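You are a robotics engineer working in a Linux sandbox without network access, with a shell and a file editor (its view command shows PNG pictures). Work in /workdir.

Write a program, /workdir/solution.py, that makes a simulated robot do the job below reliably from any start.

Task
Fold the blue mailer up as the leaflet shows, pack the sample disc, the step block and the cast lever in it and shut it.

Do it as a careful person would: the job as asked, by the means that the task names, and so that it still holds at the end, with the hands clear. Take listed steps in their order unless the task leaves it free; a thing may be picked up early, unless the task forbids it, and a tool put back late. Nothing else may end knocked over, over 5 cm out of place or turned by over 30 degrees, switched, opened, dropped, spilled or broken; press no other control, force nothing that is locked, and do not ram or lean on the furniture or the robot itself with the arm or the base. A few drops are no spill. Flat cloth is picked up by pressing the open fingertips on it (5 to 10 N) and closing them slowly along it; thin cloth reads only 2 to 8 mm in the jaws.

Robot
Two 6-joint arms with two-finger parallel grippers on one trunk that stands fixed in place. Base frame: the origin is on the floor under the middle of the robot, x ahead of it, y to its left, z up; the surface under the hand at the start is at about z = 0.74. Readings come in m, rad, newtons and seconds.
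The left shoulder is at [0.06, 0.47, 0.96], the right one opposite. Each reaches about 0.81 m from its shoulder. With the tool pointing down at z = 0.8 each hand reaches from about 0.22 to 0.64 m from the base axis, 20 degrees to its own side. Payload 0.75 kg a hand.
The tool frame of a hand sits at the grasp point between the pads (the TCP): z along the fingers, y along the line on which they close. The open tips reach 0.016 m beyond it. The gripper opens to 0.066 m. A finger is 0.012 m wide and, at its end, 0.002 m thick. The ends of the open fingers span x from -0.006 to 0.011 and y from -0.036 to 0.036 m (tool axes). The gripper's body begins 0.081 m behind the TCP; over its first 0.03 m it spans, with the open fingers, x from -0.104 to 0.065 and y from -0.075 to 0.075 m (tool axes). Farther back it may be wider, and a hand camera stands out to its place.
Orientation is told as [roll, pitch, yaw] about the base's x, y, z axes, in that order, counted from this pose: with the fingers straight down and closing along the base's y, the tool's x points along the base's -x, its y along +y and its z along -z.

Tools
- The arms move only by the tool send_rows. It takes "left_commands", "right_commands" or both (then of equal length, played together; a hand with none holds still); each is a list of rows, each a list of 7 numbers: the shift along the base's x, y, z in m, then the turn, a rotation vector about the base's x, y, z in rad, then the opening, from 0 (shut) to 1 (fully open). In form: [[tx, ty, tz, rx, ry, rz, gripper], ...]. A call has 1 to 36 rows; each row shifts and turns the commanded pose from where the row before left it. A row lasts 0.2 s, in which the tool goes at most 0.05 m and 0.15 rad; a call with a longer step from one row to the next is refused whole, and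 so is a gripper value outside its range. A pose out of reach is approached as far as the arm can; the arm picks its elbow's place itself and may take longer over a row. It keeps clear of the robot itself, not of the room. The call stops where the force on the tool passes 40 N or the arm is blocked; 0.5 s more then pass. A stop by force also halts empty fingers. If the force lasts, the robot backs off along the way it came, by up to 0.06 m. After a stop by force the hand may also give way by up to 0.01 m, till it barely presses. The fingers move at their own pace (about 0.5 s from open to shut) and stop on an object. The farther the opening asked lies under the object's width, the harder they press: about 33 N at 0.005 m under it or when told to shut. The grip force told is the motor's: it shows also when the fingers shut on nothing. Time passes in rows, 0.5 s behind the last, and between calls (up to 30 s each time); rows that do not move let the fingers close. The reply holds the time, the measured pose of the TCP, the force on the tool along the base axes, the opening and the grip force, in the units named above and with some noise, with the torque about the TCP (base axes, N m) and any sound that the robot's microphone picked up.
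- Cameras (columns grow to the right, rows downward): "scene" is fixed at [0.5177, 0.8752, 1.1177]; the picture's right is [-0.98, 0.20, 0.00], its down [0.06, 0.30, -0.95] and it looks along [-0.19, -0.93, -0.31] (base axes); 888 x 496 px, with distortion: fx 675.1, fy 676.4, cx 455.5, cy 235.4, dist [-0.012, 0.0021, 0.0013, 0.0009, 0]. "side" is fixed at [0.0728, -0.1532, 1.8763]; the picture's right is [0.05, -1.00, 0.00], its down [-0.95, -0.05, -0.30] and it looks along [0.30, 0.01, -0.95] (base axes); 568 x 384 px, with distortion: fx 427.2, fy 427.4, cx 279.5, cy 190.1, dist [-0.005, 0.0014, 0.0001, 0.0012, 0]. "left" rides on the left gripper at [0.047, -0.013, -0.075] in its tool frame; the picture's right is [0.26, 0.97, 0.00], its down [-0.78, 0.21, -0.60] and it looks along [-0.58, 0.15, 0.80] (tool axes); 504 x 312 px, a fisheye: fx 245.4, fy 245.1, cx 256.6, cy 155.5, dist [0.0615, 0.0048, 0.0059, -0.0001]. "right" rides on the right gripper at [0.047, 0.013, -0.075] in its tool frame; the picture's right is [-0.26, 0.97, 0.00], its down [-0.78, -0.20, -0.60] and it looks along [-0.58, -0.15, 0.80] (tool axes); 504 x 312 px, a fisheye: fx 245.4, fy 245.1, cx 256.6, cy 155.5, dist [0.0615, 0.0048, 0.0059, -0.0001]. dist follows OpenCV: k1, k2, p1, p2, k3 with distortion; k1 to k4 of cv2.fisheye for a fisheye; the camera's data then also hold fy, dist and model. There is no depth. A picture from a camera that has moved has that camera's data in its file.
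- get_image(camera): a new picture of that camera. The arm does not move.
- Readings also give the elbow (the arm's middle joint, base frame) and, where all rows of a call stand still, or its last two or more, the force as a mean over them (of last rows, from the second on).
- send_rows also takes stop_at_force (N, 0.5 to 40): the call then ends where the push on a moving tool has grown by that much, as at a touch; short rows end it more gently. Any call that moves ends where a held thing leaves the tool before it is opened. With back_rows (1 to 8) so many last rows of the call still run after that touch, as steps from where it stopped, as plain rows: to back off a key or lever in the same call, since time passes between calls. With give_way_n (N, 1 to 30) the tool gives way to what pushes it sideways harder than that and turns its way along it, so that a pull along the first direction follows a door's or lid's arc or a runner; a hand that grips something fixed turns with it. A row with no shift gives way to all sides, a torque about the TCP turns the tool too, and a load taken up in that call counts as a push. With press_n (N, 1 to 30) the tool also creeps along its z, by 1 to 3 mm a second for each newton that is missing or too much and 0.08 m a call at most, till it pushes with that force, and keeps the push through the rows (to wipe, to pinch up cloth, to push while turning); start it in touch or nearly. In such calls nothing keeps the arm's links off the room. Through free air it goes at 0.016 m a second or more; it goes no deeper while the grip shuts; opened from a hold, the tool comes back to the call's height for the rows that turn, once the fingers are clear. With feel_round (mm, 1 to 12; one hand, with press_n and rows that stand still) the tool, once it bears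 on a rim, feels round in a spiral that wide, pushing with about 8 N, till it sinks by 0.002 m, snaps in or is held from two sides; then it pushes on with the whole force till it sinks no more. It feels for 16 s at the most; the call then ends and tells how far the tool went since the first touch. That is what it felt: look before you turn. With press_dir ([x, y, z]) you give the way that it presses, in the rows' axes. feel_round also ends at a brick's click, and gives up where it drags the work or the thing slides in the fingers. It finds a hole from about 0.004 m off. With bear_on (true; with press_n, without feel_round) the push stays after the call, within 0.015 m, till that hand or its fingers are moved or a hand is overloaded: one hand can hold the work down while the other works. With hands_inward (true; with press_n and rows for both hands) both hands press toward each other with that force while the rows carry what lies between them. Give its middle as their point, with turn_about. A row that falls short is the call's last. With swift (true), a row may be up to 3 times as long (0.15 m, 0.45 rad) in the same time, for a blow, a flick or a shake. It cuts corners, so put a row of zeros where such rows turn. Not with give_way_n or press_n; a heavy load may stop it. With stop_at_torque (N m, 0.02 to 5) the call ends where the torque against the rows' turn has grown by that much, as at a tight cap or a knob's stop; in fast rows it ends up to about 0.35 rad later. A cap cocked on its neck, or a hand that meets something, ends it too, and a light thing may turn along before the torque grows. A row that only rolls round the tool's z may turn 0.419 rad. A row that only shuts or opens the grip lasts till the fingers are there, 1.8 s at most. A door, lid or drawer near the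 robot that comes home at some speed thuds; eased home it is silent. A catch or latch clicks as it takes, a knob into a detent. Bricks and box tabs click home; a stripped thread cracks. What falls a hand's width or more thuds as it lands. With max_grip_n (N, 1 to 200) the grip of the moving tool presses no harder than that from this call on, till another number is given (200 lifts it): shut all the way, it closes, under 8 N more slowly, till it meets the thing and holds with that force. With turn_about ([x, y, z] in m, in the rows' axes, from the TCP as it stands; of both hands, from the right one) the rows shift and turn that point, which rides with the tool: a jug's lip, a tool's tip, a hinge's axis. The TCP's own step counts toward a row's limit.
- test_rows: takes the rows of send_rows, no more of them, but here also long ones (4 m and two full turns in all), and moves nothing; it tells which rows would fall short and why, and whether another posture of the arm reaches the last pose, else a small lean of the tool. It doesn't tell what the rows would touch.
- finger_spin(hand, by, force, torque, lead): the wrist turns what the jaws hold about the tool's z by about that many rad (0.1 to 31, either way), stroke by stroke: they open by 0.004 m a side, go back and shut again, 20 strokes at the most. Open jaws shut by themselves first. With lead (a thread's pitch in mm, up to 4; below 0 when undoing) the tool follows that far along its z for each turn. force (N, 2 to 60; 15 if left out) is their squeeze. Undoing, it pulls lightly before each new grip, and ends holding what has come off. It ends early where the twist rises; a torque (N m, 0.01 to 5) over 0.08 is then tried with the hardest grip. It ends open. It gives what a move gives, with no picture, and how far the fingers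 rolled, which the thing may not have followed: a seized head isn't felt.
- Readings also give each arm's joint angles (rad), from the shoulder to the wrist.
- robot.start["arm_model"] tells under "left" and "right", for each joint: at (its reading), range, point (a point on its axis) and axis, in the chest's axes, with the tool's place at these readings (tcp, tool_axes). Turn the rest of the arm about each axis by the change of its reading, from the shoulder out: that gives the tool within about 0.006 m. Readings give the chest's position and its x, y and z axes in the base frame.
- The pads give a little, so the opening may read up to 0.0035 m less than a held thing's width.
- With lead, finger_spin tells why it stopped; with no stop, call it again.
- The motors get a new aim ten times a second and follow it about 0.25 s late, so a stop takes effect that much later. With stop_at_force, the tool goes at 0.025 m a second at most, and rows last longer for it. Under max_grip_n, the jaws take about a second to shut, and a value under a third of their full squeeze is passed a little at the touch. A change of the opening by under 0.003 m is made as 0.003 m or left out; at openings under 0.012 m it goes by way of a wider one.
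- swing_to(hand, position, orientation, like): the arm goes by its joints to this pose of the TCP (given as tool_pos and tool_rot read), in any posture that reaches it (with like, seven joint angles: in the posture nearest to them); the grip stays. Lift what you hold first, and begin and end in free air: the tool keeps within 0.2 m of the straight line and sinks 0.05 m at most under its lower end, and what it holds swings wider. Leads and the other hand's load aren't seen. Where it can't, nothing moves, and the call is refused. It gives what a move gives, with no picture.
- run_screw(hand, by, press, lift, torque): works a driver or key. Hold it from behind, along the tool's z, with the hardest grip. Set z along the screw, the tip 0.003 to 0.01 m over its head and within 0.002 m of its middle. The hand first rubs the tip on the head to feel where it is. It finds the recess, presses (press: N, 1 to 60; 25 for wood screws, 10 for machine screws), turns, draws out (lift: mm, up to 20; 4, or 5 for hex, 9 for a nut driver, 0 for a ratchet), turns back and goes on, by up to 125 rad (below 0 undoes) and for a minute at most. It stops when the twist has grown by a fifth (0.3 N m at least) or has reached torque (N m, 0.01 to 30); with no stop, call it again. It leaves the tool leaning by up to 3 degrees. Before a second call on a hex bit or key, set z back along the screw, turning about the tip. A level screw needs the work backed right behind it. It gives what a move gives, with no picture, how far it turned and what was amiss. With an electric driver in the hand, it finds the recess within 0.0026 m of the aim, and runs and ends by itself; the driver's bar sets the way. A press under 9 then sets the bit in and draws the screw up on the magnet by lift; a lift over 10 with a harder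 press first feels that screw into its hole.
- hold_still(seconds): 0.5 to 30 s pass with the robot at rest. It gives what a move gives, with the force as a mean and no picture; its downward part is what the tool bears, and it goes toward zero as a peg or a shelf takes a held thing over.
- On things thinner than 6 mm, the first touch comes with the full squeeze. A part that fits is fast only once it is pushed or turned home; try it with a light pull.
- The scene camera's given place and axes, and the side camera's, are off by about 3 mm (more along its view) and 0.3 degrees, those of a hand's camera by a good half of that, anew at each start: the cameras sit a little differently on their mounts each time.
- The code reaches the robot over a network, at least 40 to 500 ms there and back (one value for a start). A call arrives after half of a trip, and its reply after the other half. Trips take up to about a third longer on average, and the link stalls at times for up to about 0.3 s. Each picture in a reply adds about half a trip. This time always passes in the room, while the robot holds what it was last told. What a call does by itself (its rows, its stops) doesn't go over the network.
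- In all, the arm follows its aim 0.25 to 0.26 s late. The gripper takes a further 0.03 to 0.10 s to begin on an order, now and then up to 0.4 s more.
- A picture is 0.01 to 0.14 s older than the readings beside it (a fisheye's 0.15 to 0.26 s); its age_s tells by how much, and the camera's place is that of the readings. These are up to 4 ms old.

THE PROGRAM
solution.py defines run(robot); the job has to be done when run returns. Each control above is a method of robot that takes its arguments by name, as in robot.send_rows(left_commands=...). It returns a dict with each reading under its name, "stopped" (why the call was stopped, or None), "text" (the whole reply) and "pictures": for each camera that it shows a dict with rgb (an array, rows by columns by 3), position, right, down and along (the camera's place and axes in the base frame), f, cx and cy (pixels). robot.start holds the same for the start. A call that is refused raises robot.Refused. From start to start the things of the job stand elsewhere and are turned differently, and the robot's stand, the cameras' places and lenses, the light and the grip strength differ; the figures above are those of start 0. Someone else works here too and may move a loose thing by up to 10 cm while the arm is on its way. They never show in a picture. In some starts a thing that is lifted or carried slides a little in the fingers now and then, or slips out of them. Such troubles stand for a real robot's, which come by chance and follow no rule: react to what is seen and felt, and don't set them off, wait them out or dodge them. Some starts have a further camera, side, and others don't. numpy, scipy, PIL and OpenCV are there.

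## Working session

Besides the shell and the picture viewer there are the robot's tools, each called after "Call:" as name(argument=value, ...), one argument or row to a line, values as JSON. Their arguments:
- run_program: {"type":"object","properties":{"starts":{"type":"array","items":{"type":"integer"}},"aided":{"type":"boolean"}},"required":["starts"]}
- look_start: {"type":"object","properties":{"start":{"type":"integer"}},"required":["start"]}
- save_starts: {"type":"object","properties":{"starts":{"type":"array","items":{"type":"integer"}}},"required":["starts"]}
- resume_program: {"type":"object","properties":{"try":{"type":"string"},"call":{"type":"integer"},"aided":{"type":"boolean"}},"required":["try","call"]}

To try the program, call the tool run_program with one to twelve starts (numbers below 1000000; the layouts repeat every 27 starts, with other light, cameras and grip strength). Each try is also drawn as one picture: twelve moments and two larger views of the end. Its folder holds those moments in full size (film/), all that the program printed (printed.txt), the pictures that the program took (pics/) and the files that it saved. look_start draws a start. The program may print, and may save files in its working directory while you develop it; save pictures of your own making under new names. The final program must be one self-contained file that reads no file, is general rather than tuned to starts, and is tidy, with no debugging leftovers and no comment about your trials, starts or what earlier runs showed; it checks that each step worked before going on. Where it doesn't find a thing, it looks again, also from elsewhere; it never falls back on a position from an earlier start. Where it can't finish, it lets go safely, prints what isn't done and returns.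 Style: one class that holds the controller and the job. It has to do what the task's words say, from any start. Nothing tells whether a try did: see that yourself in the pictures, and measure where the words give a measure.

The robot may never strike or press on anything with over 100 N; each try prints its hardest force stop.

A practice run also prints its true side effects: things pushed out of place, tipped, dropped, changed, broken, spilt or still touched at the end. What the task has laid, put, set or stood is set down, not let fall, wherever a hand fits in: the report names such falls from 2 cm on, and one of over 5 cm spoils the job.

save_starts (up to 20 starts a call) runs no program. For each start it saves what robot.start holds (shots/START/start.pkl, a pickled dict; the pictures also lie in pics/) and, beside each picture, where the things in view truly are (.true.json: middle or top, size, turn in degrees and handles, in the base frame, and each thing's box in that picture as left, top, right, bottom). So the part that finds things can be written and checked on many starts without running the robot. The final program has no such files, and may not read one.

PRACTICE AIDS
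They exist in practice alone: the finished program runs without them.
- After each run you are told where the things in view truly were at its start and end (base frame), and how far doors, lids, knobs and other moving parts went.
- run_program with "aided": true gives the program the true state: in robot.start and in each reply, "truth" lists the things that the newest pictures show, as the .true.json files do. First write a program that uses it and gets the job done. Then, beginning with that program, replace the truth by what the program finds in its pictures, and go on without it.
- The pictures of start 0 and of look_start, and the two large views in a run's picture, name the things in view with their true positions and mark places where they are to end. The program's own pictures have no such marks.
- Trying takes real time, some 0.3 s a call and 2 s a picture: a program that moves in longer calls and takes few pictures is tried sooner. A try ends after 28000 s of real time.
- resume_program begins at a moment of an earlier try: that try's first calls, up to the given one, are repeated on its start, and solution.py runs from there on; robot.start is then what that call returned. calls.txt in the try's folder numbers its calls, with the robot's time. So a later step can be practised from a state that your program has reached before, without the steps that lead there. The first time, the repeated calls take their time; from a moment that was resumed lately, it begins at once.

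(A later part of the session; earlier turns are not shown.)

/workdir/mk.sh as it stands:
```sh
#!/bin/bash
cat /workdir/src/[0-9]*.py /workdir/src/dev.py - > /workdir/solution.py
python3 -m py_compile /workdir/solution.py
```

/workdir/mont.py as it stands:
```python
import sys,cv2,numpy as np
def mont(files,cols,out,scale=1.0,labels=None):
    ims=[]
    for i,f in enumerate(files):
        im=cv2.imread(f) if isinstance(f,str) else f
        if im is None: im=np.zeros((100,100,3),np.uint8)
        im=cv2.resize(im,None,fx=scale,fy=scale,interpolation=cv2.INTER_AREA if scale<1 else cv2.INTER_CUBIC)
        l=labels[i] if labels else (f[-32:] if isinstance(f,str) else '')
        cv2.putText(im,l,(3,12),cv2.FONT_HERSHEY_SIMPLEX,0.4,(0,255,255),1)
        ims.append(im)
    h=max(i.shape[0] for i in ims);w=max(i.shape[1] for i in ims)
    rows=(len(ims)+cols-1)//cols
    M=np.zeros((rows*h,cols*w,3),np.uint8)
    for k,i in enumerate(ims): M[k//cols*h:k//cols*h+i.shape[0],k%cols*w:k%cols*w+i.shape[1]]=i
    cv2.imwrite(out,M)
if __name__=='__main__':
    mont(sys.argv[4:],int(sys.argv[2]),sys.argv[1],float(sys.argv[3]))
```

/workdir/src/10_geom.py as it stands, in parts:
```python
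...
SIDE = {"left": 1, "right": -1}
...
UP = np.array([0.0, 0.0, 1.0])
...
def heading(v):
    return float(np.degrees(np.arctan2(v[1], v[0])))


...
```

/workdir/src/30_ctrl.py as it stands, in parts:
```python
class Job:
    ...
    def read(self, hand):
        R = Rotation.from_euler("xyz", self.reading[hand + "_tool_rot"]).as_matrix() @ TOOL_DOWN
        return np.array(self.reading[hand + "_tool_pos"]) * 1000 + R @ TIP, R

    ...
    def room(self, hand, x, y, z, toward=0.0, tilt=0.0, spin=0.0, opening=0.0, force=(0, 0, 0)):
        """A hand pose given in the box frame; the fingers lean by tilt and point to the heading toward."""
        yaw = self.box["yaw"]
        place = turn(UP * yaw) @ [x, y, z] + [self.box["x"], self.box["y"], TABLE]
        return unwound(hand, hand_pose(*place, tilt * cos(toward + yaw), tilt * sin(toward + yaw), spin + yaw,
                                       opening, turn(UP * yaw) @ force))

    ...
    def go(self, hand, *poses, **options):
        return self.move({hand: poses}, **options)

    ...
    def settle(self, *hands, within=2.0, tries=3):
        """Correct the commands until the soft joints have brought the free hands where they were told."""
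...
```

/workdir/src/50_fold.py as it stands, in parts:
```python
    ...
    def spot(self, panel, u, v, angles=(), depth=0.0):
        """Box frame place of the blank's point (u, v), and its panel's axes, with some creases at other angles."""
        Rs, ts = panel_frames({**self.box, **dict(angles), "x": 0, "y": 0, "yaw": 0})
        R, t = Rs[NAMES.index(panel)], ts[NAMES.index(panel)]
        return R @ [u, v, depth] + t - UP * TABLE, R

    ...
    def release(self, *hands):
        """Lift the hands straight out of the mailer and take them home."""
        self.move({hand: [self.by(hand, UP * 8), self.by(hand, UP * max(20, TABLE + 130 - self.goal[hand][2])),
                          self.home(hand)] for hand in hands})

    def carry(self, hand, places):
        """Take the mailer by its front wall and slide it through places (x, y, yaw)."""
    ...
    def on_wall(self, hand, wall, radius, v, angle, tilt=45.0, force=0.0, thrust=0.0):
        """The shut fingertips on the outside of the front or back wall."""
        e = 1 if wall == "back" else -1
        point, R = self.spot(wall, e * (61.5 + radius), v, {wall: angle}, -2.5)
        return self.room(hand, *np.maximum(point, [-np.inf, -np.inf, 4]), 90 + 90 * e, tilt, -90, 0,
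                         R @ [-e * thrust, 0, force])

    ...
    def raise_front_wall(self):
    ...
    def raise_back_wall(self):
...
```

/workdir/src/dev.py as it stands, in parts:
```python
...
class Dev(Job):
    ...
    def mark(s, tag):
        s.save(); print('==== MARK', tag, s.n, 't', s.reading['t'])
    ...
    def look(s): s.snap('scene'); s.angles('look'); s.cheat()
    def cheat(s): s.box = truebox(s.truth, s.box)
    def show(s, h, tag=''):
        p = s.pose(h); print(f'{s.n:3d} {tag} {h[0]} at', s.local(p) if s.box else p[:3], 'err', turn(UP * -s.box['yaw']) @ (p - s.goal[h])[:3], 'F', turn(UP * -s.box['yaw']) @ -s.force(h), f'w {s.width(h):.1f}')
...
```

```bash
cd /workdir; cat src/40_steps.py; cat src/50_fold.py; cat src/dev.py; cat dev/all.py
```

```text
    # ------------------------------------------------------------------------------- steps

    def home(self, hand):
        return hand_pose(330, 340 * SIDE[hand], 950, 0, 0, -30 * SIDE[hand], JAWS)

    def survey(self):
        """Find the blank, and calibrate the arms and cameras on it."""
        self.move({hand: [self.home(hand)] for hand in HANDS})
        pictures = [self.picture(name) for name in self.fixed_cameras]
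        self.box = search_blank(pictures)
        self.adopt(self.calibrate(pictures, (12, 8, 5, 3)))
        middle = self.room("left", 60, 0, 0)
        x, y = np.clip(middle[0], 330, 390), np.clip(middle[1], -60, 60)
        for hand, s in SIDE.items():
            for dx, dy, z, tilt, spin in ((0, 190, 70, 50, 0), (-30, 80, 100, 0, 0), (0, 170, 70, 30, -90),
                                          (0, 90, 110, 0, -90), (0, 190, 70, 35, -140), (20, 110, 110, 0, -150)):
                self.go(hand, hand_pose(x + dx, y + s * dy, TABLE + z, 0, -s * tilt, s * spin, JAWS), rest=1)
                pictures.append(self.picture(hand))
            self.go(hand, self.home(hand))
        for reaches in ((30, 24, 16, 12, 8, 5), (8, 5, 3, 3)):
            fit = self.calibrate(pictures, reaches)
            self.adopt(fit)
        return fit

    # --------------------------------------------------------------------------- folding

    def spot(self, panel, u, v, angles=(), depth=0.0):
        """Box frame place of the blank's point (u, v), and its panel's axes, with some creases at other angles."""
        Rs, ts = panel_frames({**self.box, **dict(angles), "x": 0, "y": 0, "yaw": 0})
        R, t = Rs[NAMES.index(panel)], ts[NAMES.index(panel)]
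        return R @ [u, v, depth] + t - UP * TABLE, R

    def lower_finger(self, pose):
        """The pose shifted so that the lower of the open fingertips is where their middle was."""
        across = attitude(pose)[:, 1]
        return changed(pose, across * np.sign(across[2]) * (pose[6] / 2 + 1), force=pose[7:])

    def hold(self, hand, x, y, toward, tilt, spin, force=11.0, above=100.0):
        """Press the base on the table with the shut fingertips."""
        pose = self.room(hand, x, y, 12, toward, tilt, spin)
        self.go(hand, changed(pose, UP * above), pose)
        self.settle(hand)
        self.land(hand)
        self.go(hand, self.by(hand, 0, force=UP * -force))

    def push(self, hand, poses, **options):
        """Take a hand through poses while the other, which holds the base, braces against it."""
        held = self.goal[OTHER[hand]]
        braces = [changed(held, force=(*-0.6 * pose[7:9], held[9])) for pose in poses]
        return self.move({hand: poses, OTHER[hand]: braces}, **options)

    def pry(self, hand, panel, u, v, spin, bends, thrust):
        """Crease up panels that lie on the table, by the grip of one fingertip on the edge at (u, v)."""
        out = np.cross(UP, PANELS[panel].axis)
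        first = next(iter(bends))
        crease = self.spot(first, *np.where(out[:2], PANELS[first].point[:2], (u, v)))[0]

        def at(share, beyond=0.0, force=0.0):
            point = self.spot(panel, *(u, v) + out[:2] * beyond, {name: share * a for name, a in bends.items()})[0]
            along = unit(crease - point)
            lift = min(1.0, 0.3 + 3 * share) * 300 / np.linalg.norm(crease - point)
            force = force * along + (force > 0) * lift * np.cross(along, PANELS[panel].axis)
            return self.lower_finger(self.room(hand, *point, heading(-out), 35 - 8 * share, spin, JAWS, force))

        self.go(hand, changed(at(0, 5), UP * 70), changed(at(0, 5), UP * 5))
        self.settle(hand)
        self.land(hand)
        self.show(hand, 'table')
        inward = turn(UP * self.box["yaw"]) @ -out
        way = unit(np.cross(UP, self.goal[hand][:3] - [60, 470 * SIDE[hand], 0]))
        way *= np.sign(way @ inward)
        self.go(hand, self.by(hand, 0, force=UP * -7), self.by(hand, way * 7 / (way @ inward), force=way * 7 - UP * 7), speed=25)
        self.show(hand, 'slid')
        self.rebase(hand, way * 7 - UP * 7)
        slip = self.goal[hand][:3] - at(0)[:3]
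        print('   slip', turn(UP * -self.box["yaw"]) @ slip, at(.5,0,thrust)[7:])
        poses = [self.by(hand, 0, force=inward * thrust - UP * 5)]
        poses += [changed(pose, slip, force=pose[7:]) for pose in (at(share, -1, thrust) for share in np.linspace(0, 1, 12) ** 1.3)]
        self.push(hand, poses, speed=100)
        self.show(hand, 'lift'); self.angles(); self.show(OTHER[hand])
        self.push(hand, [changed(at(0.9, 25), slip), changed(at(0.3, 35), slip)])

    def release(self, *hands):
        """Lift the hands straight out of the mailer and take them home."""
        self.move({hand: [self.by(hand, UP * 8), self.by(hand, UP * max(20, TABLE + 130 - self.goal[hand][2])),
                          self.home(hand)] for hand in hands})

    def carry(self, hand, places):
        """Take the mailer by its front wall and slide it through places (x, y, yaw)."""
        point = self.spot("front", -110, 40 * SIDE[hand])[0]
        pose = lambda up, opening: self.room(hand, *point + UP * up, 0, (90 - self.box["front"]) / 2, 90 * SIDE[hand], opening)
        self.go(hand, pose(90, 45), pose(0, 45))
        self.settle(hand)
        self.go(hand, pose(0, 0), rest=2)
        poses = [pose(4, 0)]
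        for place in places:
            start = np.array([self.box[key] for key in ("x", "y", "yaw")])
            for share in np.linspace(0, 1, 2 + int(abs(place[2] - start[2]) / 12))[1:]:
                self.box.update(zip(("x", "y", "yaw"), start + share * (place - start)))
                poses.append(pose(4, 0))
        self.go(hand, *poses, pose(1, 0), speed=100)
        self.settle(hand)
        self.go(hand, pose(1, 45), pose(1, 45), pose(90, 45))

    def on_wall(self, hand, wall, radius, v, angle, tilt=45.0, force=0.0, thrust=0.0):
        """The shut fingertips on the outside of the front or back wall."""
        e = 1 if wall == "back" else -1
        point, R = self.spot(wall, e * (61.5 + radius), v, {wall: angle}, -2.5)
        return self.room(hand, *np.maximum(point, [-np.inf, -np.inf, 4]), 90 + 90 * e, tilt, -90, 0,
                         R @ [-e * thrust, 0, force])

    def set_wall(self, hand, wall, v):
        """Lay a wall over as far as it goes and keep it there, so that it springs back to square."""
        at = lambda angle, tilt, force: self.on_wall(hand, wall, 56, v, angle, tilt, force, 0.3 * force)
        angle, start = 134.0, self.box[wall] - 12
        self.go(hand, at(start, 45, 0))
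        self.push(hand, [at(a, 45, 3) for a in np.linspace(start, 120, 7)] + [at(angle, 38, 5)], speed=90)
        for pause in (4, 5, 10):
            while angle < 156 and np.linalg.norm(self.force(hand)) < 17:
                angle += 2.5
                self.push(hand, [at(angle, 35, 8)])
                self.show(hand, f'{angle}'); self.angles()
            self.call("hold_still", seconds=pause)
        self.show(OTHER[hand]); self.angles('max')
        self.push(hand, [at(a, 45, 0) for a in (130, 110, 90, 70, 50)], speed=90)

    def raise_front_wall(self):
        self.hold("left", 20, 30, 180, 35, -90, 14)
        self.look()
        self.pry("right", "front", -130.7, 25, -90, {"front": 54}, 10)
        self.look()
        self.go("right", self.on_wall("right", "front", 95, 30, 5))
        self.set_wall("right", "front", 30)
        self.release(*HANDS)

    def raise_back_wall(self):
        self.hold("right", 0, 0, 0, 22, 180, 12)
        self.look()
        self.pry("left", "tuck", 313, 0, -90, {"lid": 36, "tuck": 16}, 7)
        self.look()
        self.go("left", self.room("left", 345, 0, 12, 180, 48, -90), self.room("left", 325, 0, 6, 180, 48, -90))
        self.settle("left")
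        under_lid = ((297, 10), (288, 50), (256, 100), (215, 118), (170, 118), (136, 105), (138, 60), (146, 5))
        self.push("left", [self.room("left", x, 0, z, 180, 48, -90, 0, (-1, 0, 0)) for x, z in under_lid], speed=80)
        self.push("left", [self.on_wall("left", "back", 65, 0, 0, 48, 0, 4)]
                  + [self.on_wall("left", "back", 64, 0, a, 48, 4, 5) for a in (10, 20, 35, 50)]
                  + [self.on_wall("left", "back", 60, 0, a, 45, 3) for a in (65, 80, 95)]
                  + [self.on_wall("left", "back", 60, 0, a) for a in (70, 45, 20)], speed=80)
        self.look()
        self.go("right", self.by("right", UP * 10))
        self.hold("right", -26, 0, 0, 32, 180, 12, 0)
        self.look()
        self.set_wall("left", "back", 0)
        self.go("left", self.room("left", 200, 0, 60, 180, 45, -90))
        self.release(*HANDS)

    def fold_ear(self, hand, end):
        """Swing an ear well past square, so that it springs back to about square."""
        s, e, ear = SIDE[hand], 1 if end == "back" else -1, f"{hand} {end} ear"

        def at(angle, force=0.0, shift=(0, 0, 0)):
            point, R = self.spot(ear, e * np.interp(angle, (20, 90), (73, 90)), 139 * s, {ear: angle}, -4)
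            return self.room(hand, *point + shift, (-90 + 8 * e) * s, 52, 90 + 90 * e, 0, R @ UP * force)

        start, away = self.box[ear] - 35, (0, 50 * s, 25)
        self.go(hand, changed(at(start, 0, away), UP * 90), at(start, 0, away), at(start))
        self.settle(hand)
        self.push(hand, [at(angle, 2) for angle in np.linspace(start + 30, 140, 8)], speed=100, rest=5)
        self.show(hand, ear); self.show(OTHER[hand]); self.angles('max')
        self.push(hand, [at(angle) for angle in (110, 80, 50)] + [at(45, 0, away), changed(at(45, 0, away), UP * 90)])

# ======================================================================== development only
import pickle, os, time
np.set_printoptions(precision=1, suppress=True, linewidth=200)
TRUE = {'front': 'front wall', 'back': 'back wall', 'lid': 'lid', 'tuck': 'tuck flap'}
for _h in HANDS:
    TRUE.update({f'{_h} {a}': f'{_h} {b}' for a, b in (('outer', 'outer wall'), ('top', 'wall top'), ('inner', 'inner wall'), ('back ear', 'back ear'), ('front ear', 'front ear'), ('wing', 'lid wing'))})
def short(k): return k if ' ' not in k else ''.join(w[0] for w in k.split()).upper()
def truebox(T, old=None):
    m = T['blue mailer']; st = dict(old or dict.fromkeys(NAMES[1:], 0.)); st.update(x=m['centre'][0]*1000, y=m['centre'][1]*1000, yaw=wrap(m['yaw']+90.))
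    for k, n in TRUE.items():
        if n in T: st[k] = T[n]['now']
    return st
def boxtext(b): return f"({b['x']:.0f},{b['y']:.0f},{b['yaw']:.1f}) " + ' '.join(f'{short(k)}={b[k]:.0f}' for k in NAMES[1:] if abs(b[k]) > 1.4)
class Dev(Job):
    def __init__(s, robot, resume=None):
        s.n = 0; s.truth = {}; s.log = {}; s.mem = {}
        if resume:
            st = pickle.load(open(f'/workdir/runs/{resume[0]}/state.pkl', 'rb'))
            s.__dict__.update(pickle.loads(st[resume[1]])); s.robot = robot; s.log = {k: v for k, v in st.items() if k <= s.n}
            s.goal = {h: np.r_[g, 0, 0, 0][:10] for h, g in s.goal.items()}
            old = {h: s.read(h)[0] for h in HANDS}; s.reading.update({k: v for k, v in robot.start.items() if k != 'pictures'}); s.note(robot.start)
            print('resumed; hands differ by', *[s.read(h)[0] - old[h] for h in HANDS])
        else:
            Job.__init__(s, robot); s.note(robot.start)
    def note(s, r):
        for t in r.get('truth', []): s.truth[t['name'].replace('blue mailer ', '')] = dict(t, n=s.n)
        s.reading.pop('truth', None)
    def save(s):
        s.log[s.n] = pickle.dumps({k: v for k, v in s.__dict__.items() if k not in ('robot', 'log')}); pickle.dump(s.log, open('state.pkl', 'wb'))
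    def call(s, name, **kw):
        r = Job.call(s, name, **kw); s.n += 1; s.note(r); s.save()
        if name != 'get_image':
            extra = [l for l in r['text'].split('\n') if not l.startswith(('t:', 'left_', 'right_', 'chest', 'left joints', 'right joints', 'stops so far', 'truth'))]
            if extra: print('   #', s.n, [e[:200] for e in extra])
        return r
    def picture(s, name):
        cam = Job.picture(s, name); cv2.imwrite(f'p{s.n:03d}_{name}.png', cam.rgb[..., ::-1])
        pickle.dump(({k: v for k, v in vars(cam).items() if k not in ('rgb', 'light', 'blue', 'dark')}, s.offsets, s.mounts, s.box, s.truth, s.reading), open(f'p{s.n:03d}_{name}.pkl', 'wb'))
        return cam
    def move(s, *a, **k):
        r = Job.move(s, *a, **k); s.save(); return r
    def mark(s, tag):
        s.save(); print('==== MARK', tag, s.n, 't', s.reading['t'])
    def snap(s, *names): return [s.picture(n) for n in names]
    def look(s): s.snap('scene'); s.angles('look'); s.cheat()
    def cheat(s): s.box = truebox(s.truth, s.box)
    def show(s, h, tag=''):
        p = s.pose(h); print(f'{s.n:3d} {tag} {h[0]} at', s.local(p) if s.box else p[:3], 'err', turn(UP * -s.box['yaw']) @ (p - s.goal[h])[:3], 'F', turn(UP * -s.box['yaw']) @ -s.force(h), f'w {s.width(h):.1f}')
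    def angles(s, tag=''):
        if 'blue mailer' in s.truth: print(f'{s.n:3d} {tag} TRUE', boxtext(truebox(s.truth)), 'tilt', s.truth['blue mailer']['tilt'])
def qof(h,p,R):
    A=joint_axes(h,p,R); S,E,W=A[0][1],A[2][1],A[3][1]; n,f,m,z=A[1][0],A[3][0],A[4][0],A[5][0]; u=np.degrees(np.arccos((E-S)[2]/306))*np.sign((E-S)[:2]@(W-S)[:2])
    return np.array([heading(W-S),u,-np.degrees(np.arcsin(f[2]))-u,np.degrees(np.arctan2(np.cross(n,m)@f,n@m)),np.degrees(np.arccos(f@z)),np.degrees(np.arctan2(np.cross(m,R[:,1])@z,m@R[:,1]))])
import glob,sys
exec(''.join(open(f).read() for f in sorted(glob.glob('/workdir/src/[0-9]*.py'))+['/workdir/src/dev.py','/workdir/dev/tools.py']))
```

```bash
cd /workdir; cat dev/tools.py; ls dev v | head -80; tail -30 runs/041_start20/printed.txt; sed -n '/^def run/,$p' runs/018_start20/solution.py
```

```text
sys.path.insert(0,'/workdir')
from mont import mont
import json
def loadp(f):
    """-> job-like object, raw camera"""
    d,off,mounts,box,truth,reading=pickle.load(open(f,'rb')); rgb=cv2.imread(f[:-4]+'.png')[...,::-1].copy()
    cam=make_camera(dict(rgb=rgb,right=[1,0,0],down=[0,1,0],along=[0,0,1],position=[0,0,0],f=1,cx=0,cy=0)); vars(cam).update(d)
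    j=Dev.__new__(Dev); j.offsets,j.mounts,j.box,j.truth,j.reading=off,mounts,box,truth,reading; j.n=0
    return j,cam
def overlay(box,cam,scale=2):
    e=visible_edges(panel_frames(box),cam); im=cv2.resize(cam.rgb[...,::-1],None,fx=scale,fy=scale,interpolation=cv2.INTER_CUBIC)
    if e is not None:
        for q in e.pixels: cv2.circle(im,tuple(int(round((v+.5)*scale-.5)) for v in q),1,(0,0,255),-1)
    return im
def joints(h,pose):
    R=attitude(pose); A=joint_axes(h,pose[:3],R); S,E,W=A[0][1],A[2][1],A[3][1]; n,f,m,z=A[1][0],A[3][0],A[4][0],A[5][0]
    return dict(reach=np.linalg.norm(W-S),upper=np.degrees(np.arccos((E-S)[2]/306)),r1=np.degrees(np.arctan2(np.cross(n,m)@f,n@m)),pitch=np.degrees(np.arccos(f@z)),r2=np.degrees(np.arctan2(np.cross(m,R[:,1])@z,m@R[:,1])))
def pieces(h,pose):
    def bx(x0,x1,y0,y1,z0,z1): return np.array([(x,y,z) for x in(x0,x1) for y in(y0,y1) for z in(z0,z1)],float)
    G={}; a=pose[6]/2
    for s in(1,-1):
        G['f%+d'%s]=np.array([(x,s*(a+y),z) for z,xs,ys in((16,(-1,10),(0,1.5)),(-30,(-20,22),(2,21)),(-50,(-26,27),(3,26)),(-76,(-20,20),(5,25))) for x in xs for y in ys],float)
    c=-13*SIDE[h]
    G.update(rail=bx(-30,20,-76,76,-101,-77),motor=bx(-40,14,-30,30,-135,-100),wrist=bx(-25,25,-35,35,-225,-135),d405=bx(-106,-40,-24,24,-132,-90),fish=bx(20,62,c-11,c+11,-100,-74))
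    R=attitude(pose); G={k:(v-TIP)@R.T+pose[:3] for k,v in G.items()}
    A=joint_axes(h,pose[:3],R)
    for k,(p,q) in dict(fore=(A[2][1],A[3][1]),upper=(A[0][1],A[2][1])).items():
        u=unit(q-p); v=unit(np.cross(u,A[1][0])); G[k]=np.array([e+28*i*v+28*j*A[1][0] for e in(p,q) for i in(1,-1) for j in(1,-1)])
    return G
def solids(box):
    Rs,ts=panel_frames(box)
    return {n:np.concatenate([np.c_[p.corners,np.full(len(p.corners),z)] for z in(HALF,-HALF)])@R.T+t for (n,p),R,t in zip(PANELS.items(),Rs,ts)}
PLAT=np.array([(x,y,z) for x in(-300,180) for y in(-650,650) for z in(770,830)],float)
TAB=np.array([(x,y,z) for x in(100,900) for y in(-650,650) for z in(700,740)],float)
from scipy.optimize import nnls
def gap(A,B):
    c=A.mean(0); M=(A[:,None]-B[None]).reshape(-1,3)
    if len(M)>400: 
        from scipy.spatial import ConvexHull
        M=M[ConvexHull(M).vertices]
    w,_=nnls(np.r_[M.T,np.full((1,len(M)),1e4)],[0,0,0,1e4],maxiter=2000); d=np.linalg.norm(w@M)
    if d>.05: return d
    from scipy.spatial import ConvexHull
    return ConvexHull(M).equations[:,3].max()
def check(box,poses,lim=12,skip=()):
    S=solids(box) if box else {}; S.update(plat=PLAT,table=TAB); G={h:pieces(h,p) for h,p in poses.items()}; out=[]
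    def near(A,B): return (np.maximum(A.min(0)-B.max(0),B.min(0)-A.max(0))<lim).all()
    for h in G:
        j=joints(h,poses[h]); out.append(f"[{h[0]} R{j['reach']:.0f} u{j['upper']:.0f} r{j['r1']:.0f} p{j['pitch']:.0f} r{j['r2']:.0f}]")
        others=dict(S)
        if h=='left' and 'right' in G: others.update({'R.'+k:v for k,v in G['right'].items()})
        for k,A in G[h].items():
            for n,B in others.items():
                if n in skip or (k=='upper' and n=='plat') or not near(A,B): continue
                g=gap(A,B)
                if g<lim: out.append(f'{k}/{short(n)}:{g:.0f}')
    return ' '.join(out)
def draw(box,poses,az=200,el=30,centre=None,scale=1.,size=(420,520)):
    from scipy.spatial import ConvexHull
    v=-np.array([cos(el)*cos(az),cos(el)*sin(az),sin(el)]); r=unit(np.cross(v,UP)); d=np.cross(v,r); c=np.array([box['x'],box['y'],820]) if centre is None else centre
    items=[(V,(200,130,60)) for V in solids(box).values()]+[(V,(90,90,90) if h=='left' else (70,110,70)) for h,p in poses.items() for V in pieces(h,p).values()]+[(PLAT,(50,50,50))]
    H,W=size; Z=np.full(size,1e9); im=np.full((H,W,3),(150,190,215),np.uint8); yy,xx=np.mgrid[:H,:W]
    for V,col in items:
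        Q=np.c_[(V-c)@r*scale+W/2,(V-c)@d*scale+H/2,(V-c)@v]; hull=ConvexHull(Q)
        for s,e in zip(hull.simplices,hull.equations):
            if e[2]>-1e-3: continue
            m=np.zeros(size,np.uint8); cv2.fillConvexPoly(m,np.round(Q[s,:2]*16).astype(np.int32),1,shift=4); z=np.clip(-(e[0]*xx+e[1]*yy+e[3])/e[2],Q[s,2].min(),Q[s,2].max())
            k=(m>0)&(z<Z); Z[k]=z[k]; im[k]=np.clip(np.array(col)*(.55+.6*abs(e[:3]@unit([.4,.6,.7]))),0,255)
    return im
def job(x,y,yaw,**ang):
    j=Dev.__new__(Dev); j.box=dict.fromkeys(NAMES[1:],0.); j.box.update(x=x,y=y,yaw=yaw); m={short(k):k for k in NAMES}; j.box.update({m[k]:v for k,v in ang.items()}); return j
def qof(h,p,R):
    A=joint_axes(h,p,R); S,E,W=A[0][1],A[2][1],A[3][1]; n,f,m,z=A[1][0],A[3][0],A[4][0],A[5][0]; u=np.degrees(np.arccos((E-S)[2]/306))*np.sign((E-S)[:2]@(W-S)[:2])
    return np.array([heading(W-S),u,-np.degrees(np.arcsin(f[2]))-u,np.degrees(np.arctan2(np.cross(n,m)@f,n@m)),np.degrees(np.arccos(f@z)),np.degrees(np.arctan2(np.cross(m,R[:,1])@z,m@R[:,1]))])
def states(run):
    st=pickle.load(open(f'/workdir/runs/{run}/state.pkl','rb')); out={}
    for n in st: j=Dev.__new__(Dev); j.__dict__.update(pickle.loads(st[n])); out[n]=j
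    return out
def clear(box,poses,skip=(),lim=25,only=None):
    """smallest gap (and who), worst joint margin"""
    S=solids(box) if box else {}; S.update(plat=PLAT,table=TAB); G={h:pieces(h,p) for h,p in poses.items()}; best=(lim,''); jm=(99,'')
    for h in G:
        if only and h!=only: continue
        j=joints(h,poses[h]); jm=min(jm,((606-j['reach'])/3,h[0]+'R'),(81-j['upper'],h[0]+'u'),(j['pitch']-20,h[0]+'p'),(175-abs(j['r2']),h[0]+'r2'),(170-abs(j['r1']),h[0]+'r1'))
        others=dict(S)
        if OTHER[h] in G: others.update({'O.'+k:v for k,v in G[OTHER[h]].items()})
        for k,A in G[h].items():
            for n,B in others.items():
                if (k[:2] in('f+','f-') and n in skip) or (k=='upper' and n=='plat') or not (np.maximum(A.min(0)-B.max(0),B.min(0)-A.max(0))<best[0]).all(): continue
                best=min(best,(gap(A,B),f'{k}/{short(n)}'))
    return best,jm
dev:
all.py
avg.npy
avg.py
cal.pkl
g.py
lib.py
model.py
tools.py

v:
a.png
b.png
resumed; hands differ by [0.1 0.  0. ] [-0.2 -0.2  0. ]
132  r at [-26.   35.5  43.3] err [ 2.3  0.5 -1.5] F [ 3.1 -1.1 -3.5] w 0.0
132 max TRUE (381,47,85.0) front=132 tilt 0
133  r at [-25.6  35.5  42.9] err [ 2.7  0.5 -1.9] F [ 3.3 -1.8 -3.8] w 0.0
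134 rest after 1 TRUE (381,47,85.0) front=74 tilt 0
135  r at [-28.1  35.5  43.2] err [ 0.2  0.5 -1.6] F [ 3.1  0.3 -3.4] w 0.0
135 max TRUE (381,46,85.0) front=130 tilt 0
136  r at [-27.3  35.6  42.7] err [ 1.1  0.6 -2.1] F [ 3.2 -1.7 -2.6] w 0.0
137 rest after 3 TRUE (381,46,85.0) front=75 tilt 0
138  r at [-27.1  36.2  42.7] err [ 1.3  1.2 -2.1] F [ 3.8 -1.3 -3.8] w 0.0
138 max TRUE (381,46,85.0) front=132 tilt 0
139  r at [-26.1  36.2  41.7] err [ 2.3  1.2 -3. ] F [ 2.4 -1.1 -2.9] w 0.0
140 rest after 10 TRUE (381,46,85.0) front=77 tilt 0
141  r at [-25.4  36.4  41.4] err [ 3.   1.4 -3.3] F [ 3.7 -2.4 -2.9] w 0.0
141 max TRUE (381,46,85.0) front=134 tilt 0
142  r at [-24.   36.3  40.4] err [ 4.4  1.3 -4.3] F [ 1.9 -0.7 -4.9] w 0.0
143 rest after 30 TRUE (381,46,85.0) front=80 tilt 0
144  r at [-27.4  36.3  42.3] err [ 1.   1.3 -2.4] F [ 4.3 -2.1 -3. ] w 0.0
144 max TRUE (381,46,85.0) front=132 tilt 0
146  r at [-25.7  36.1  40.5] err [ 2.7  1.1 -4.3] F [ 2.7 -0.5 -3.5] w 0.0
147 rest after 60 TRUE (382,46,85.0) front=80 tilt 0
148  r at [-21.3  36.6  37.6] err [ 0.   1.6 -0.8] F [ 12.1  -5.4 -10. ] w 0.0
148 max TRUE (382,46,85.0) front=140 LFE=-8 RFE=-8 tilt 0
149  r at [-19.1  36.5  35.8] err [ 2.2  1.5 -2.6] F [ 6.1 -1.9 -6.2] w 0.0
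150 rest after 30 TRUE (382,47,85.0) front=85 LFE=-7 RFE=-7 tilt 0
152 later TRUE (382,46,85.0) front=85 LFE=-7 RFE=-7 tilt 0
154 later TRUE (382,46,85.0) front=85 LFE=-7 RFE=-7 tilt 0
def run(robot):
    j=Dev(robot,('017_start20',95)); j.snap('side'); j.cheat()
    drag(j,370,50,90,dict(left=(100,128),right=(-97,-128)),lean=18)
    j.move({h:[j.home(h)] for h in HANDS}); j.snap('side','scene'); j.cheat(); j.mark('dragged')
    hold(j,'left',35,0,180,35,-90)
    h='right'; H=(-61.5,30)
    pick(j,h,H,180,69.2,-90); j.mark('picked')
    at=lambda r,a:flap(j,h,H,180,r,a,50,-90,0,3)
    j.go(h,at(95,5),at(52,10)); j.show(h); j.angles()
    for top in (90,135,155,165,172,180):
        j.go(h,*[at(52,a) for a in np.arange(20 if top==90 else 80,top,12)],at(52,top),speed=100); j.show(h); j.angles('max')
        j.go(h,*[at(52,a) for a in np.arange(top,75,-15)],at(54,60 if top>100 else 30),speed=100); j.snap('side'); j.angles('rest')
    j.mark('front')
```

View /workdir/start0/pics/000_scene.png

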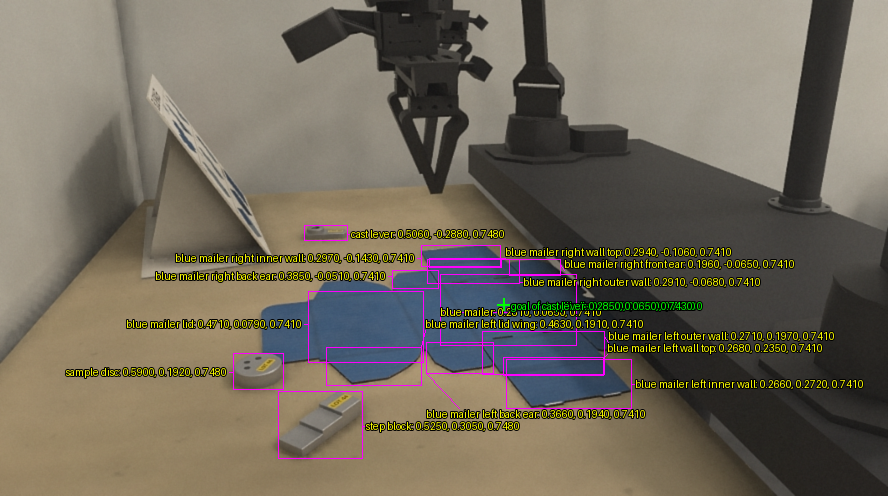

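```bash
cd /workdir; ./mk.sh <<'EOF'
def run(robot):
    j=Dev(robot,('018_start20',110)); j.cheat()
    j.raise_front_wall(); j.look(); j.mark('front')
    j.raise_back_wall(); j.look(); j.mark('back')
    j.carry('right',[np.array(p,float) for p in [(370,100,j.box['yaw']),(370,100,20),(350,0,0)]])
    j.release('right'); j.look(); j.mark('B')
EOF
```

```text
(no output)
```

Call:
resume_program(
  try="018_start20",
  call=110,
  aided=true,
)

```text
start 20: the program ran to its end; ended at 356 s after 111 calls; force stops 0; side effects: none; picture: runs/042_start20/film.png
truly, at the start (base frame, m): blue mailer middle [0.325, 0.051, 0.741], turned -93.0 degrees; sample disc middle [0.596, 0.25, 0.748], turned -76.0 degrees; blue mailer inside top [0.329, 0.051, 0.743], turned -93.0 degrees; step block middle [0.46, 0.274, 0.748], turned 102.0 degrees; cast lever middle [0.391, -0.224, 0.748], turned -147.0 degrees; blue mailer left inner wall middle [0.335, 0.259, 0.741], turned to 0.0 degrees (shut 90.0, open 0.0); blue mailer left wall top middle [0.333, 0.221, 0.741], turned to 0.0 degrees (shut 90.0, open 0.0); blue mailer left back ear middle [0.425, 0.168, 0.741], turned to 0.0 degrees (shut 90.0, open 0.0); blue mailer left outer wall middle [0.331, 0.184, 0.741], turned to 0.0 degrees (shut 90.0, open 0.0); blue mailer left lid wing middle [0.521, 0.154, 0.741], turned to 0.0 degrees (shut 90.0, open 0.0); blue mailer right outer wall middle [0.318, -0.082, 0.741], turned to 0.0 degrees (shut 90.0, open 0.0); blue mailer right front ear middle [0.224, -0.067, 0.741], turned to -0.0 degrees (shut 90.0, open 0.0); blue mailer right wall top middle [0.316, -0.12, 0.741], turned to 0.0 degrees (shut 90.0, open 0.0); blue mailer right inner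 wall middle [0.314, -0.157, 0.741], turned to 0.0 degrees (shut 90.0, open 0.0); blue mailer left front ear middle [0.236, 0.178, 0.741], turned to -0.0 degrees (shut 90.0, open 0.0); blue mailer right back ear middle [0.413, -0.076, 0.741], turned to 0.0 degrees (shut 90.0, open 0.0)
truly, at the end (base frame, m): blue mailer middle [0.347, 0.001, 0.742], turned -90.0 degrees; sample disc middle [0.563, 0.426, 0.748], turned -76.0 degrees; blue mailer inside top [0.351, 0.001, 0.743], turned -90.0 degrees; step block middle [0.626, 0.34, 0.748], turned 100.0 degrees; cast lever middle [0.367, -0.402, 0.748], turned -148.0 degrees; blue mailer left inner wall middle [0.346, 0.209, 0.742], turned to 0.1 degrees (shut 90.0, open 0.0); blue mailer right inner wall middle [0.347, -0.207, 0.743], turned to 0.2 degrees (shut 90.0, open 0.0); blue mailer left wall top middle [0.346, 0.171, 0.742], turned to 0.3 degrees (shut 90.0, open 0.0); blue mailer right wall top middle [0.347, -0.17, 0.742], turned to 0.3 degrees (shut 90.0, open 0.0); blue mailer left front ear middle [0.268, 0.119, 0.773], turned to -30.2 degrees (shut 90.0, open 0.0); blue mailer right front ear middle [0.269, -0.118, 0.773], turned to -30.0 degrees (shut 90.0, open 0.0); blue mailer left outer wall middle [0.347, 0.134, 0.742], turned to -0.0 degrees (shut 90.0, open 0.0); blue mailer right outer wall middle [0.347, -0.132, 0.742], turned to 0.5 degrees (shut 90.0, open 0.0); blue mailer left back ear middle [0.441, 0.123, 0.742], turned to 1.2 degrees (shut 90.0, open 0.0); blue mailer right back ear middle [0.442, -0.122, 0.742], turned to 1.3 degrees (shut 90.0, open 0.0); blue mailer left lid wing middle [0.537, 0.114, 0.742], turned to 1.3 degrees (shut 90.0, open 0.0)
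truly, parts that move: blue mailer left inner wall turns from 90 (shut) to 0 (open) degrees: 0 at the start, 0 to 0.1 on the way, 0.1 at the end; blue mailer left wall top turns from 90 (shut) to 0 (open) degrees: 0 at the start, 0 to 0.4 on the way, 0.3 at the end; blue mailer left back ear turns from 90 (shut) to 0 (open) degrees: 0 at the start, -0.1 to 1.4 on the way, 1.2 at the end; blue mailer left outer wall turns from 90 (shut) to 0 (open) degrees: 0 at the start, 0 to 1.3 on the way, -0 at the end; blue mailer left lid wing turns from 90 (shut) to 0 (open) degrees: 0 at the start, 0 to 1.3 on the way, 1.3 at the end; blue mailer right outer wall turns from 90 (shut) to 0 (open) degrees: 0 at the start, 0 to 1.8 on the way, 0.5 at the end; blue mailer right front ear turns from 90 (shut) to 0 (open) degrees: -0 at the start, -61.5 to 0.1 on the way, -30 at the end; blue mailer right wall top turns from 90 (shut) to 0 (open) degrees: 0 at the start, -0.3 to 0.3 on the way, 0.3 at the end
4  -3.8 -13.3] w 0.0
144  TRUE (386,51,87.0) front=153 LFE=-48 RFE=-48 tilt 0
147  l at [20.6 26.1  1.9] err [ 3.6 -5.8 -0.7] F [ -3.8  -1.2 -15.5] w 0.0
147 max TRUE (386,51,87.0) front=156 LFE=-62 RFE=-62 tilt 0
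150 look TRUE (385,51,87.0) front=93 LFE=-34 RFE=-34 tilt 0
==== MARK front 150 t 230.2
162 look TRUE (385,51,87.0) front=93 LFE=-34 RFE=-34 tilt 0
169 table l at [290.2  -1.3  18.4] err [0. 0. 0.] F [ -3.6  -9.  -16.8] w 64.8
170 slid l at [288.2  -1.6  19.2] err [ 5.  -2.5  0.8] F [-10.4   1.3  -4.7] w 66.0
   slip [ 3.1 -1.6 -1.7] [-0.4 -7.1 -0.9]
171 lift l at [217.8  -1.  135.1] err [-20.4   0.6   1. ] F [-0.2  0.2  1.8] w 66.0
171  TRUE (386,50,87.0) front=93 LFE=-34 RFE=-34 tilt 0
171  r at [ 3.6 -4.9  6.6] err [ 1.1 -1.2 -0.2] F [  3.3  -0.6 -12.9] w 0.0
173 look TRUE (386,50,87.0) front=93 LFE=-34 RFE=-34 tilt 0
179 look TRUE (386,51,87.0) front=93 LFE=-34 RFE=-34 tilt 0
191 look TRUE (386,32,87.0) front=80 LFE=-30 RFE=-31 tilt 0
194 136.5 l at [22.  11.8 25.9] err [ -0.6  11.8 -15.9] F [-2.  -2.3 -1.1] w 0.0
194  TRUE (387,32,87.0) front=80 LFE=-30 RFE=-30 tilt 0
195 139.0 l at [21.7 10.5 23.6] err [  0.9  10.5 -16.4] F [-1.1 -1.4 -0.7] w 0.0
195  TRUE (387,32,87.0) front=80 LFE=-30 RFE=-30 tilt 0
196 141.5 l at [20.8  9.6 21.2] err [  1.6   9.6 -17. ] F [-1.  -2.8 -2. ] w 0.0
196  TRUE (387,32,87.0) front=80 LFE=-30 RFE=-30 tilt 0
197 144.0 l at [20.5  9.7 19.5] err [  2.9   9.7 -16.8] F [-0.7 -2.8 -1.4] w 0.0
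197  TRUE (387,32,87.0) front=80 LFE=-30 RFE=-30 tilt 0
198 146.5 l at [19.9  9.6 16.8] err [  3.7   9.6 -17.6] F [-1.9 -2.5 -1.3] w 0.0
198  TRUE (387,32,87.0) front=80 LFE=-30 RFE=-30 tilt 0
199 149.0 l at [19.4  8.8 14.6] err [  4.6   8.8 -17.7] F [-1.7 -1.6 -1.9] w 0.0
199  TRUE (387,32,87.0) front=80 LFE=-30 RFE=-30 tilt 0
200 151.5 l at [18.9  8.7 12.5] err [  5.4   8.7 -17.8] F [-1.7 -2.4 -0.8] w 0.0
200  TRUE (387,33,87.0) front=80 LFE=-30 RFE=-31 tilt 0
201 154.0 l at [18.9  8.1  9. ] err [  6.6   8.1 -19.2] F [-1.6 -2.6 -1.1] w 0.0
201  TRUE (387,33,87.0) front=80 LFE=-30 RFE=-31 tilt 0
202 156.5 l at [18.5  6.1  7.1] err [  7.4   6.1 -18.9] F [-1.3 -1.5 -1.3] w 0.0
202  TRUE (387,33,87.0) front=80 LFE=-30 RFE=-31 tilt 0
205  r at [-2.3 -3.5  7.9] err [ 1.4 -1.   0. ] F [  2.3  -1.3 -13.6] w 0.0
205 max TRUE (387,33,87.0) front=80 LFE=-30 RFE=-30 tilt 0
209 look TRUE (386,32,87.0) front=80 LFE=-30 RFE=-30 tilt 0
==== MARK back 209 t 332.1
221 look TRUE (347,1,0.0) front=85 LFE=-30 RFE=-30 tilt 0
==== MARK B 221 t 355.7
```

```bash
cd /workdir; cat runs/042_start20/printed.txt | head -70
```

```text
resumed; hands differ by [ 0.1 -0.1  0.3] [-0.7 -1.  -0.1]
121 look TRUE (379,40,85.0)  tilt 0
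128 table r at [-108.6   20.5   21.3] err [0. 0. 0.] F [ 7.2 -2.8 -9.5] w 66.0
129 slid r at [-101.1   30.9   21.5] err [ 0.5 -1.4  0.2] F [ 7.1  5.6 -6.2] w 66.0
   slip [1.7 5.9 0.6] [ 0.9 10.8 -0.7]
130 lift r at [-51.9  43.3  79.5] err [17.7 12.4  6.9] F [ 3.1 -1.7 -0.7] w 65.8
130  TRUE (382,45,86.0) front=17 tilt 0
130  l at [21.5 26.7  2.2] err [-0.2 -2.9 -0.4] F [ -6.2  -0.7 -14.4] w 0.0
132 look TRUE (382,45,86.0) front=17 tilt 0
136 136.5 r at [-17.3  28.9  43.7] err [ 5.3 -1.1  2. ] F [ 4.   0.3 -5.7] w 0.0
136  TRUE (386,51,87.0) front=134 tilt 0
137 139.0 r at [-16.   29.   42.2] err [ 4.9 -1.   2.2] F [ 5.8 -1.4 -5.2] w 0.0
137  TRUE (386,51,87.0) front=136 LFE=-2 RFE=-2 tilt 0
138 141.5 r at [-14.7  29.2  41. ] err [ 4.5 -0.8  2.8] F [ 5.  -1.3 -7.5] w 0.0
138  TRUE (386,51,87.0) front=138 LFE=-6 RFE=-6 tilt 0
139 144.0 r at [-12.9  29.   39. ] err [ 4.7 -1.   2.7] F [ 5.3 -1.9 -9.4] w 0.0
139  TRUE (386,51,87.0) front=141 LFE=-11 RFE=-11 tilt 0
140 146.5 r at [-11.7  29.   37.3] err [ 4.4 -1.   2.9] F [ 6.3 -2.2 -9.4] w 0.0
140  TRUE (386,51,87.0) front=143 LFE=-16 RFE=-16 tilt 0
141 149.0 r at [-10.2  29.   35.5] err [ 4.6 -1.   3.2] F [  8.6  -3.4 -11.6] w 0.0
141  TRUE (386,51,87.0) front=145 LFE=-22 RFE=-22 tilt 0
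142 151.5 r at [-8.8 29.1 33.5] err [ 4.7 -0.9  3.2] F [  9.4  -3.2 -12.1] w 0.0
142  TRUE (386,51,87.0) front=148 LFE=-28 RFE=-28 tilt 0
143 154.0 r at [-8.2 29.3 32.5] err [ 4.1 -0.7  4.3] F [  8.2  -4.5 -13.9] w 0.0
143  TRUE (386,51,87.0) front=149 LFE=-34 RFE=-34 tilt 0
144 156.5 r at [-6.3 29.1 29.3] err [ 4.9 -0.9  3.3] F [  5.4  -3.8 -13.3] w 0.0
144  TRUE (386,51,87.0) front=153 LFE=-48 RFE=-48 tilt 0
147  l at [20.6 26.1  1.9] err [ 3.6 -5.8 -0.7] F [ -3.8  -1.2 -15.5] w 0.0
147 max TRUE (386,51,87.0) front=156 LFE=-62 RFE=-62 tilt 0
150 look TRUE (385,51,87.0) front=93 LFE=-34 RFE=-34 tilt 0
==== MARK front 150 t 230.2
162 look TRUE (385,51,87.0) front=93 LFE=-34 RFE=-34 tilt 0
169 table l at [290.2  -1.3  18.4] err [0. 0. 0.] F [ -3.6  -9.  -16.8] w 64.8
170 slid l at [288.2  -1.6  19.2] err [ 5.  -2.5  0.8] F [-10.4   1.3  -4.7] w 66.0
   slip [ 3.1 -1.6 -1.7] [-0.4 -7.1 -0.9]
171 lift l at [217.8  -1.  135.1] err [-20.4   0.6   1. ] F [-0.2  0.2  1.8] w 66.0
171  TRUE (386,50,87.0) front=93 LFE=-34 RFE=-34 tilt 0
171  r at [ 3.6 -4.9  6.6] err [ 1.1 -1.2 -0.2] F [  3.3  -0.6 -12.9] w 0.0
173 look TRUE (386,50,87.0) front=93 LFE=-34 RFE=-34 tilt 0
179 look TRUE (386,51,87.0) front=93 LFE=-34 RFE=-34 tilt 0
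191 look TRUE (386,32,87.0) front=80 LFE=-30 RFE=-31 tilt 0
194 136.5 l at [22.  11.8 25.9] err [ -0.6  11.8 -15.9] F [-2.  -2.3 -1.1] w 0.0
194  TRUE (387,32,87.0) front=80 LFE=-30 RFE=-30 tilt 0
195 139.0 l at [21.7 10.5 23.6] err [  0.9  10.5 -16.4] F [-1.1 -1.4 -0.7] w 0.0
195  TRUE (387,32,87.0) front=80 LFE=-30 RFE=-30 tilt 0
196 141.5 l at [20.8  9.6 21.2] err [  1.6   9.6 -17. ] F [-1.  -2.8 -2. ] w 0.0
196  TRUE (387,32,87.0) front=80 LFE=-30 RFE=-30 tilt 0
197 144.0 l at [20.5  9.7 19.5] err [  2.9   9.7 -16.8] F [-0.7 -2.8 -1.4] w 0.0
197  TRUE (387,32,87.0) front=80 LFE=-30 RFE=-30 tilt 0
198 146.5 l at [19.9  9.6 16.8] err [  3.7   9.6 -17.6] F [-1.9 -2.5 -1.3] w 0.0
198  TRUE (387,32,87.0) front=80 LFE=-30 RFE=-30 tilt 0
199 149.0 l at [19.4  8.8 14.6] err [  4.6   8.8 -17.7] F [-1.7 -1.6 -1.9] w 0.0
199  TRUE (387,32,87.0) front=80 LFE=-30 RFE=-30 tilt 0
200 151.5 l at [18.9  8.7 12.5] err [  5.4   8.7 -17.8] F [-1.7 -2.4 -0.8] w 0.0
200  TRUE (387,33,87.0) front=80 LFE=-30 RFE=-31 tilt 0
201 154.0 l at [18.9  8.1  9. ] err [  6.6   8.1 -19.2] F [-1.6 -2.6 -1.1] w 0.0
201  TRUE (387,33,87.0) front=80 LFE=-30 RFE=-31 tilt 0
202 156.5 l at [18.5  6.1  7.1] err [  7.4   6.1 -18.9] F [-1.3 -1.5 -1.3] w 0.0
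202  TRUE (387,33,87.0) front=80 LFE=-30 RFE=-31 tilt 0
205  r at [-2.3 -3.5  7.9] err [ 1.4 -1.   0. ] F [  2.3  -1.3 -13.6] w 0.0
205 max TRUE (387,33,87.0) front=80 LFE=-30 RFE=-30 tilt 0
209 look TRUE (386,32,87.0) front=80 LFE=-30 RFE=-30 tilt 0
==== MARK back 209 t 332.1
221 look TRUE (347,1,0.0) front=85 LFE=-30 RFE=-30 tilt 0
==== MARK B 221 t 355.7
```

View /workdir/runs/042_start20/film.png

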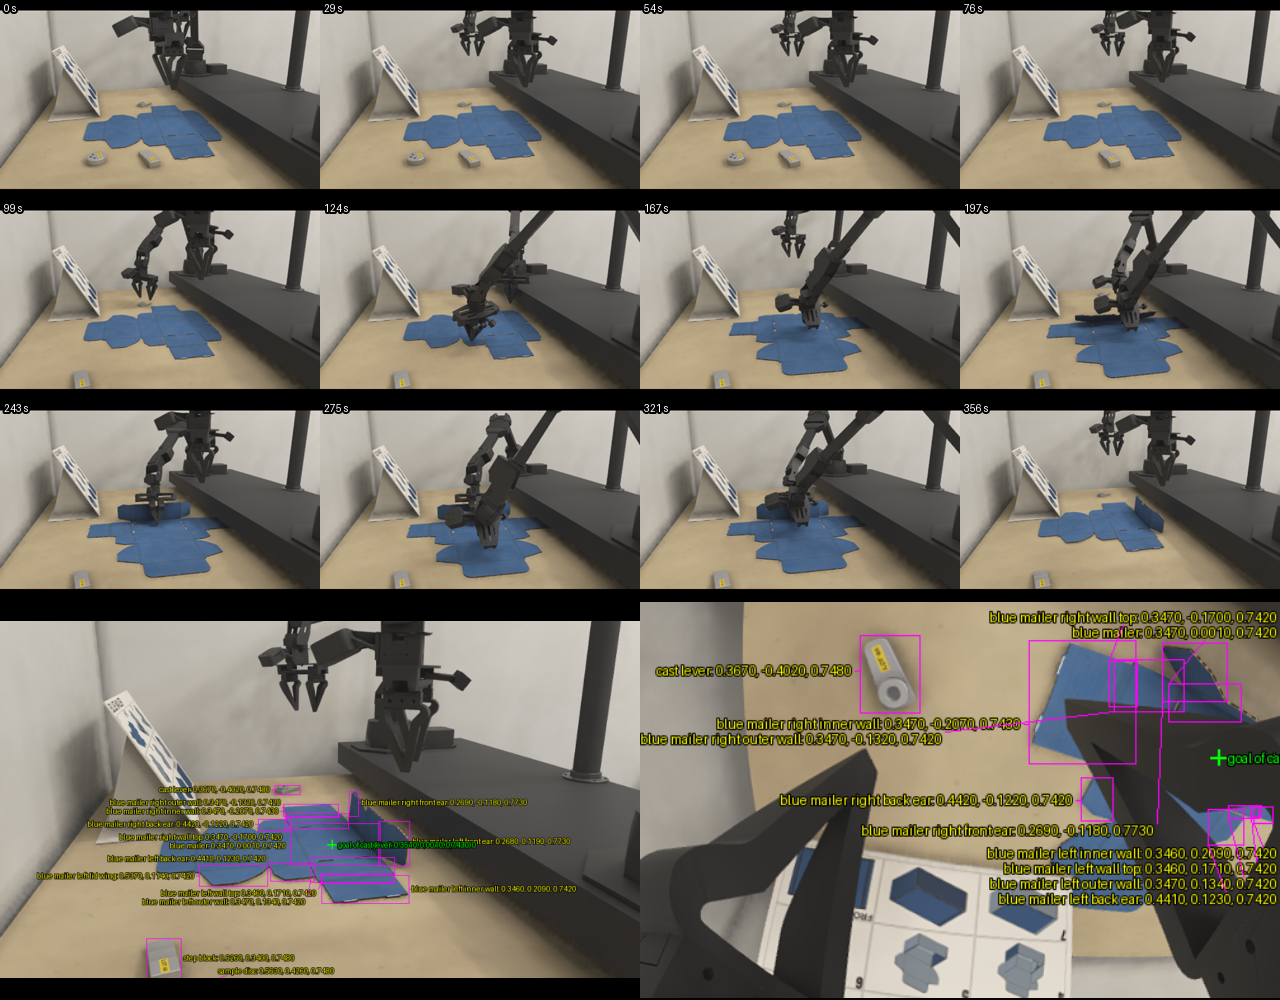

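```bash
cd /workdir; python3 - <<'EOF'
s=open('src/50_fold.py').read()
a=s.index('    def carry(self'); b=s.index('    def on_wall(self')
s=s[:a]+'''    def on_front(self, hand, angle=90.0, up=0.0, opening=0.0, press=0.0):
        """The jaws astride the front wall, on the hand's own side of the notch."""
        point = self.spot("front", -108, 40 * SIDE[hand], {"front": angle})[0] + UP * up
        lean = np.array([90 - angle, -12.0 * SIDE[hand]])
        return self.room(hand, *point, heading(lean), np.linalg.norm(lean), 90 * SIDE[hand], opening, UP * -press)

    def take_front(self, hand):
        """Grip the front wall and set it square."""
        angle = self.box["front"]
        self.go(hand, self.on_front(hand, angle, 90, 45), self.on_front(hand, angle, 0, 45))
        self.settle(hand)
        self.go(hand, self.on_front(hand, angle), rest=2)
        self.go(hand, self.on_front(hand))
        self.box["front"] = 90.0

    def leave_front(self, hand):
        self.go(hand, self.on_front(hand), *[self.on_front(hand, opening=45)] * 3, self.on_front(hand, 90, 90, 45))

    def carry(self, hand, places):
        """Slide the mailer by its front wall through places (x, y, yaw)."""
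        poses = [self.on_front(hand, up=4)]
        for place in places:
            start = np.array([self.box[key] for key in ("x", "y", "yaw")])
            for share in np.linspace(0, 1, 2 + int(abs(place[2] - start[2]) / 12))[1:]:
                self.box.update(zip(("x", "y", "yaw"), start + share * (place - start)))
                poses.append(self.on_front(hand, up=4))
        self.go(hand, *poses, self.on_front(hand), speed=100)
        self.settle(hand)

'''+s[b:]
open('src/50_fold.py','w').write(s)
EOF
./mk.sh <<'EOF'
def run(robot):
    j=Dev(robot,('042_start20',150)); j.cheat(); j.look()
    j.take_front('right'); j.show('right'); j.look()
    for a in (75,60,50,42):
        j.go('right',j.on_front('right',a,2)); j.look(); print({k:np.round(np.array(j.truth[k]['centre'])*1000) for k in ('tuck flap','lid') if k in j.truth})
    j.go('left',j.room('left',360,0,60,180,48,-90),j.room('left',340,0,8,180,48,-90),j.room('left',296,0,6,180,48,-90)); j.show('left'); j.look()
    j.go('right',j.on_front('right',60,2),j.on_front('right',90,0),speed=100); j.leave_front('right'); j.look(); j.mark('under')
EOF
```

```text
(no output)
```

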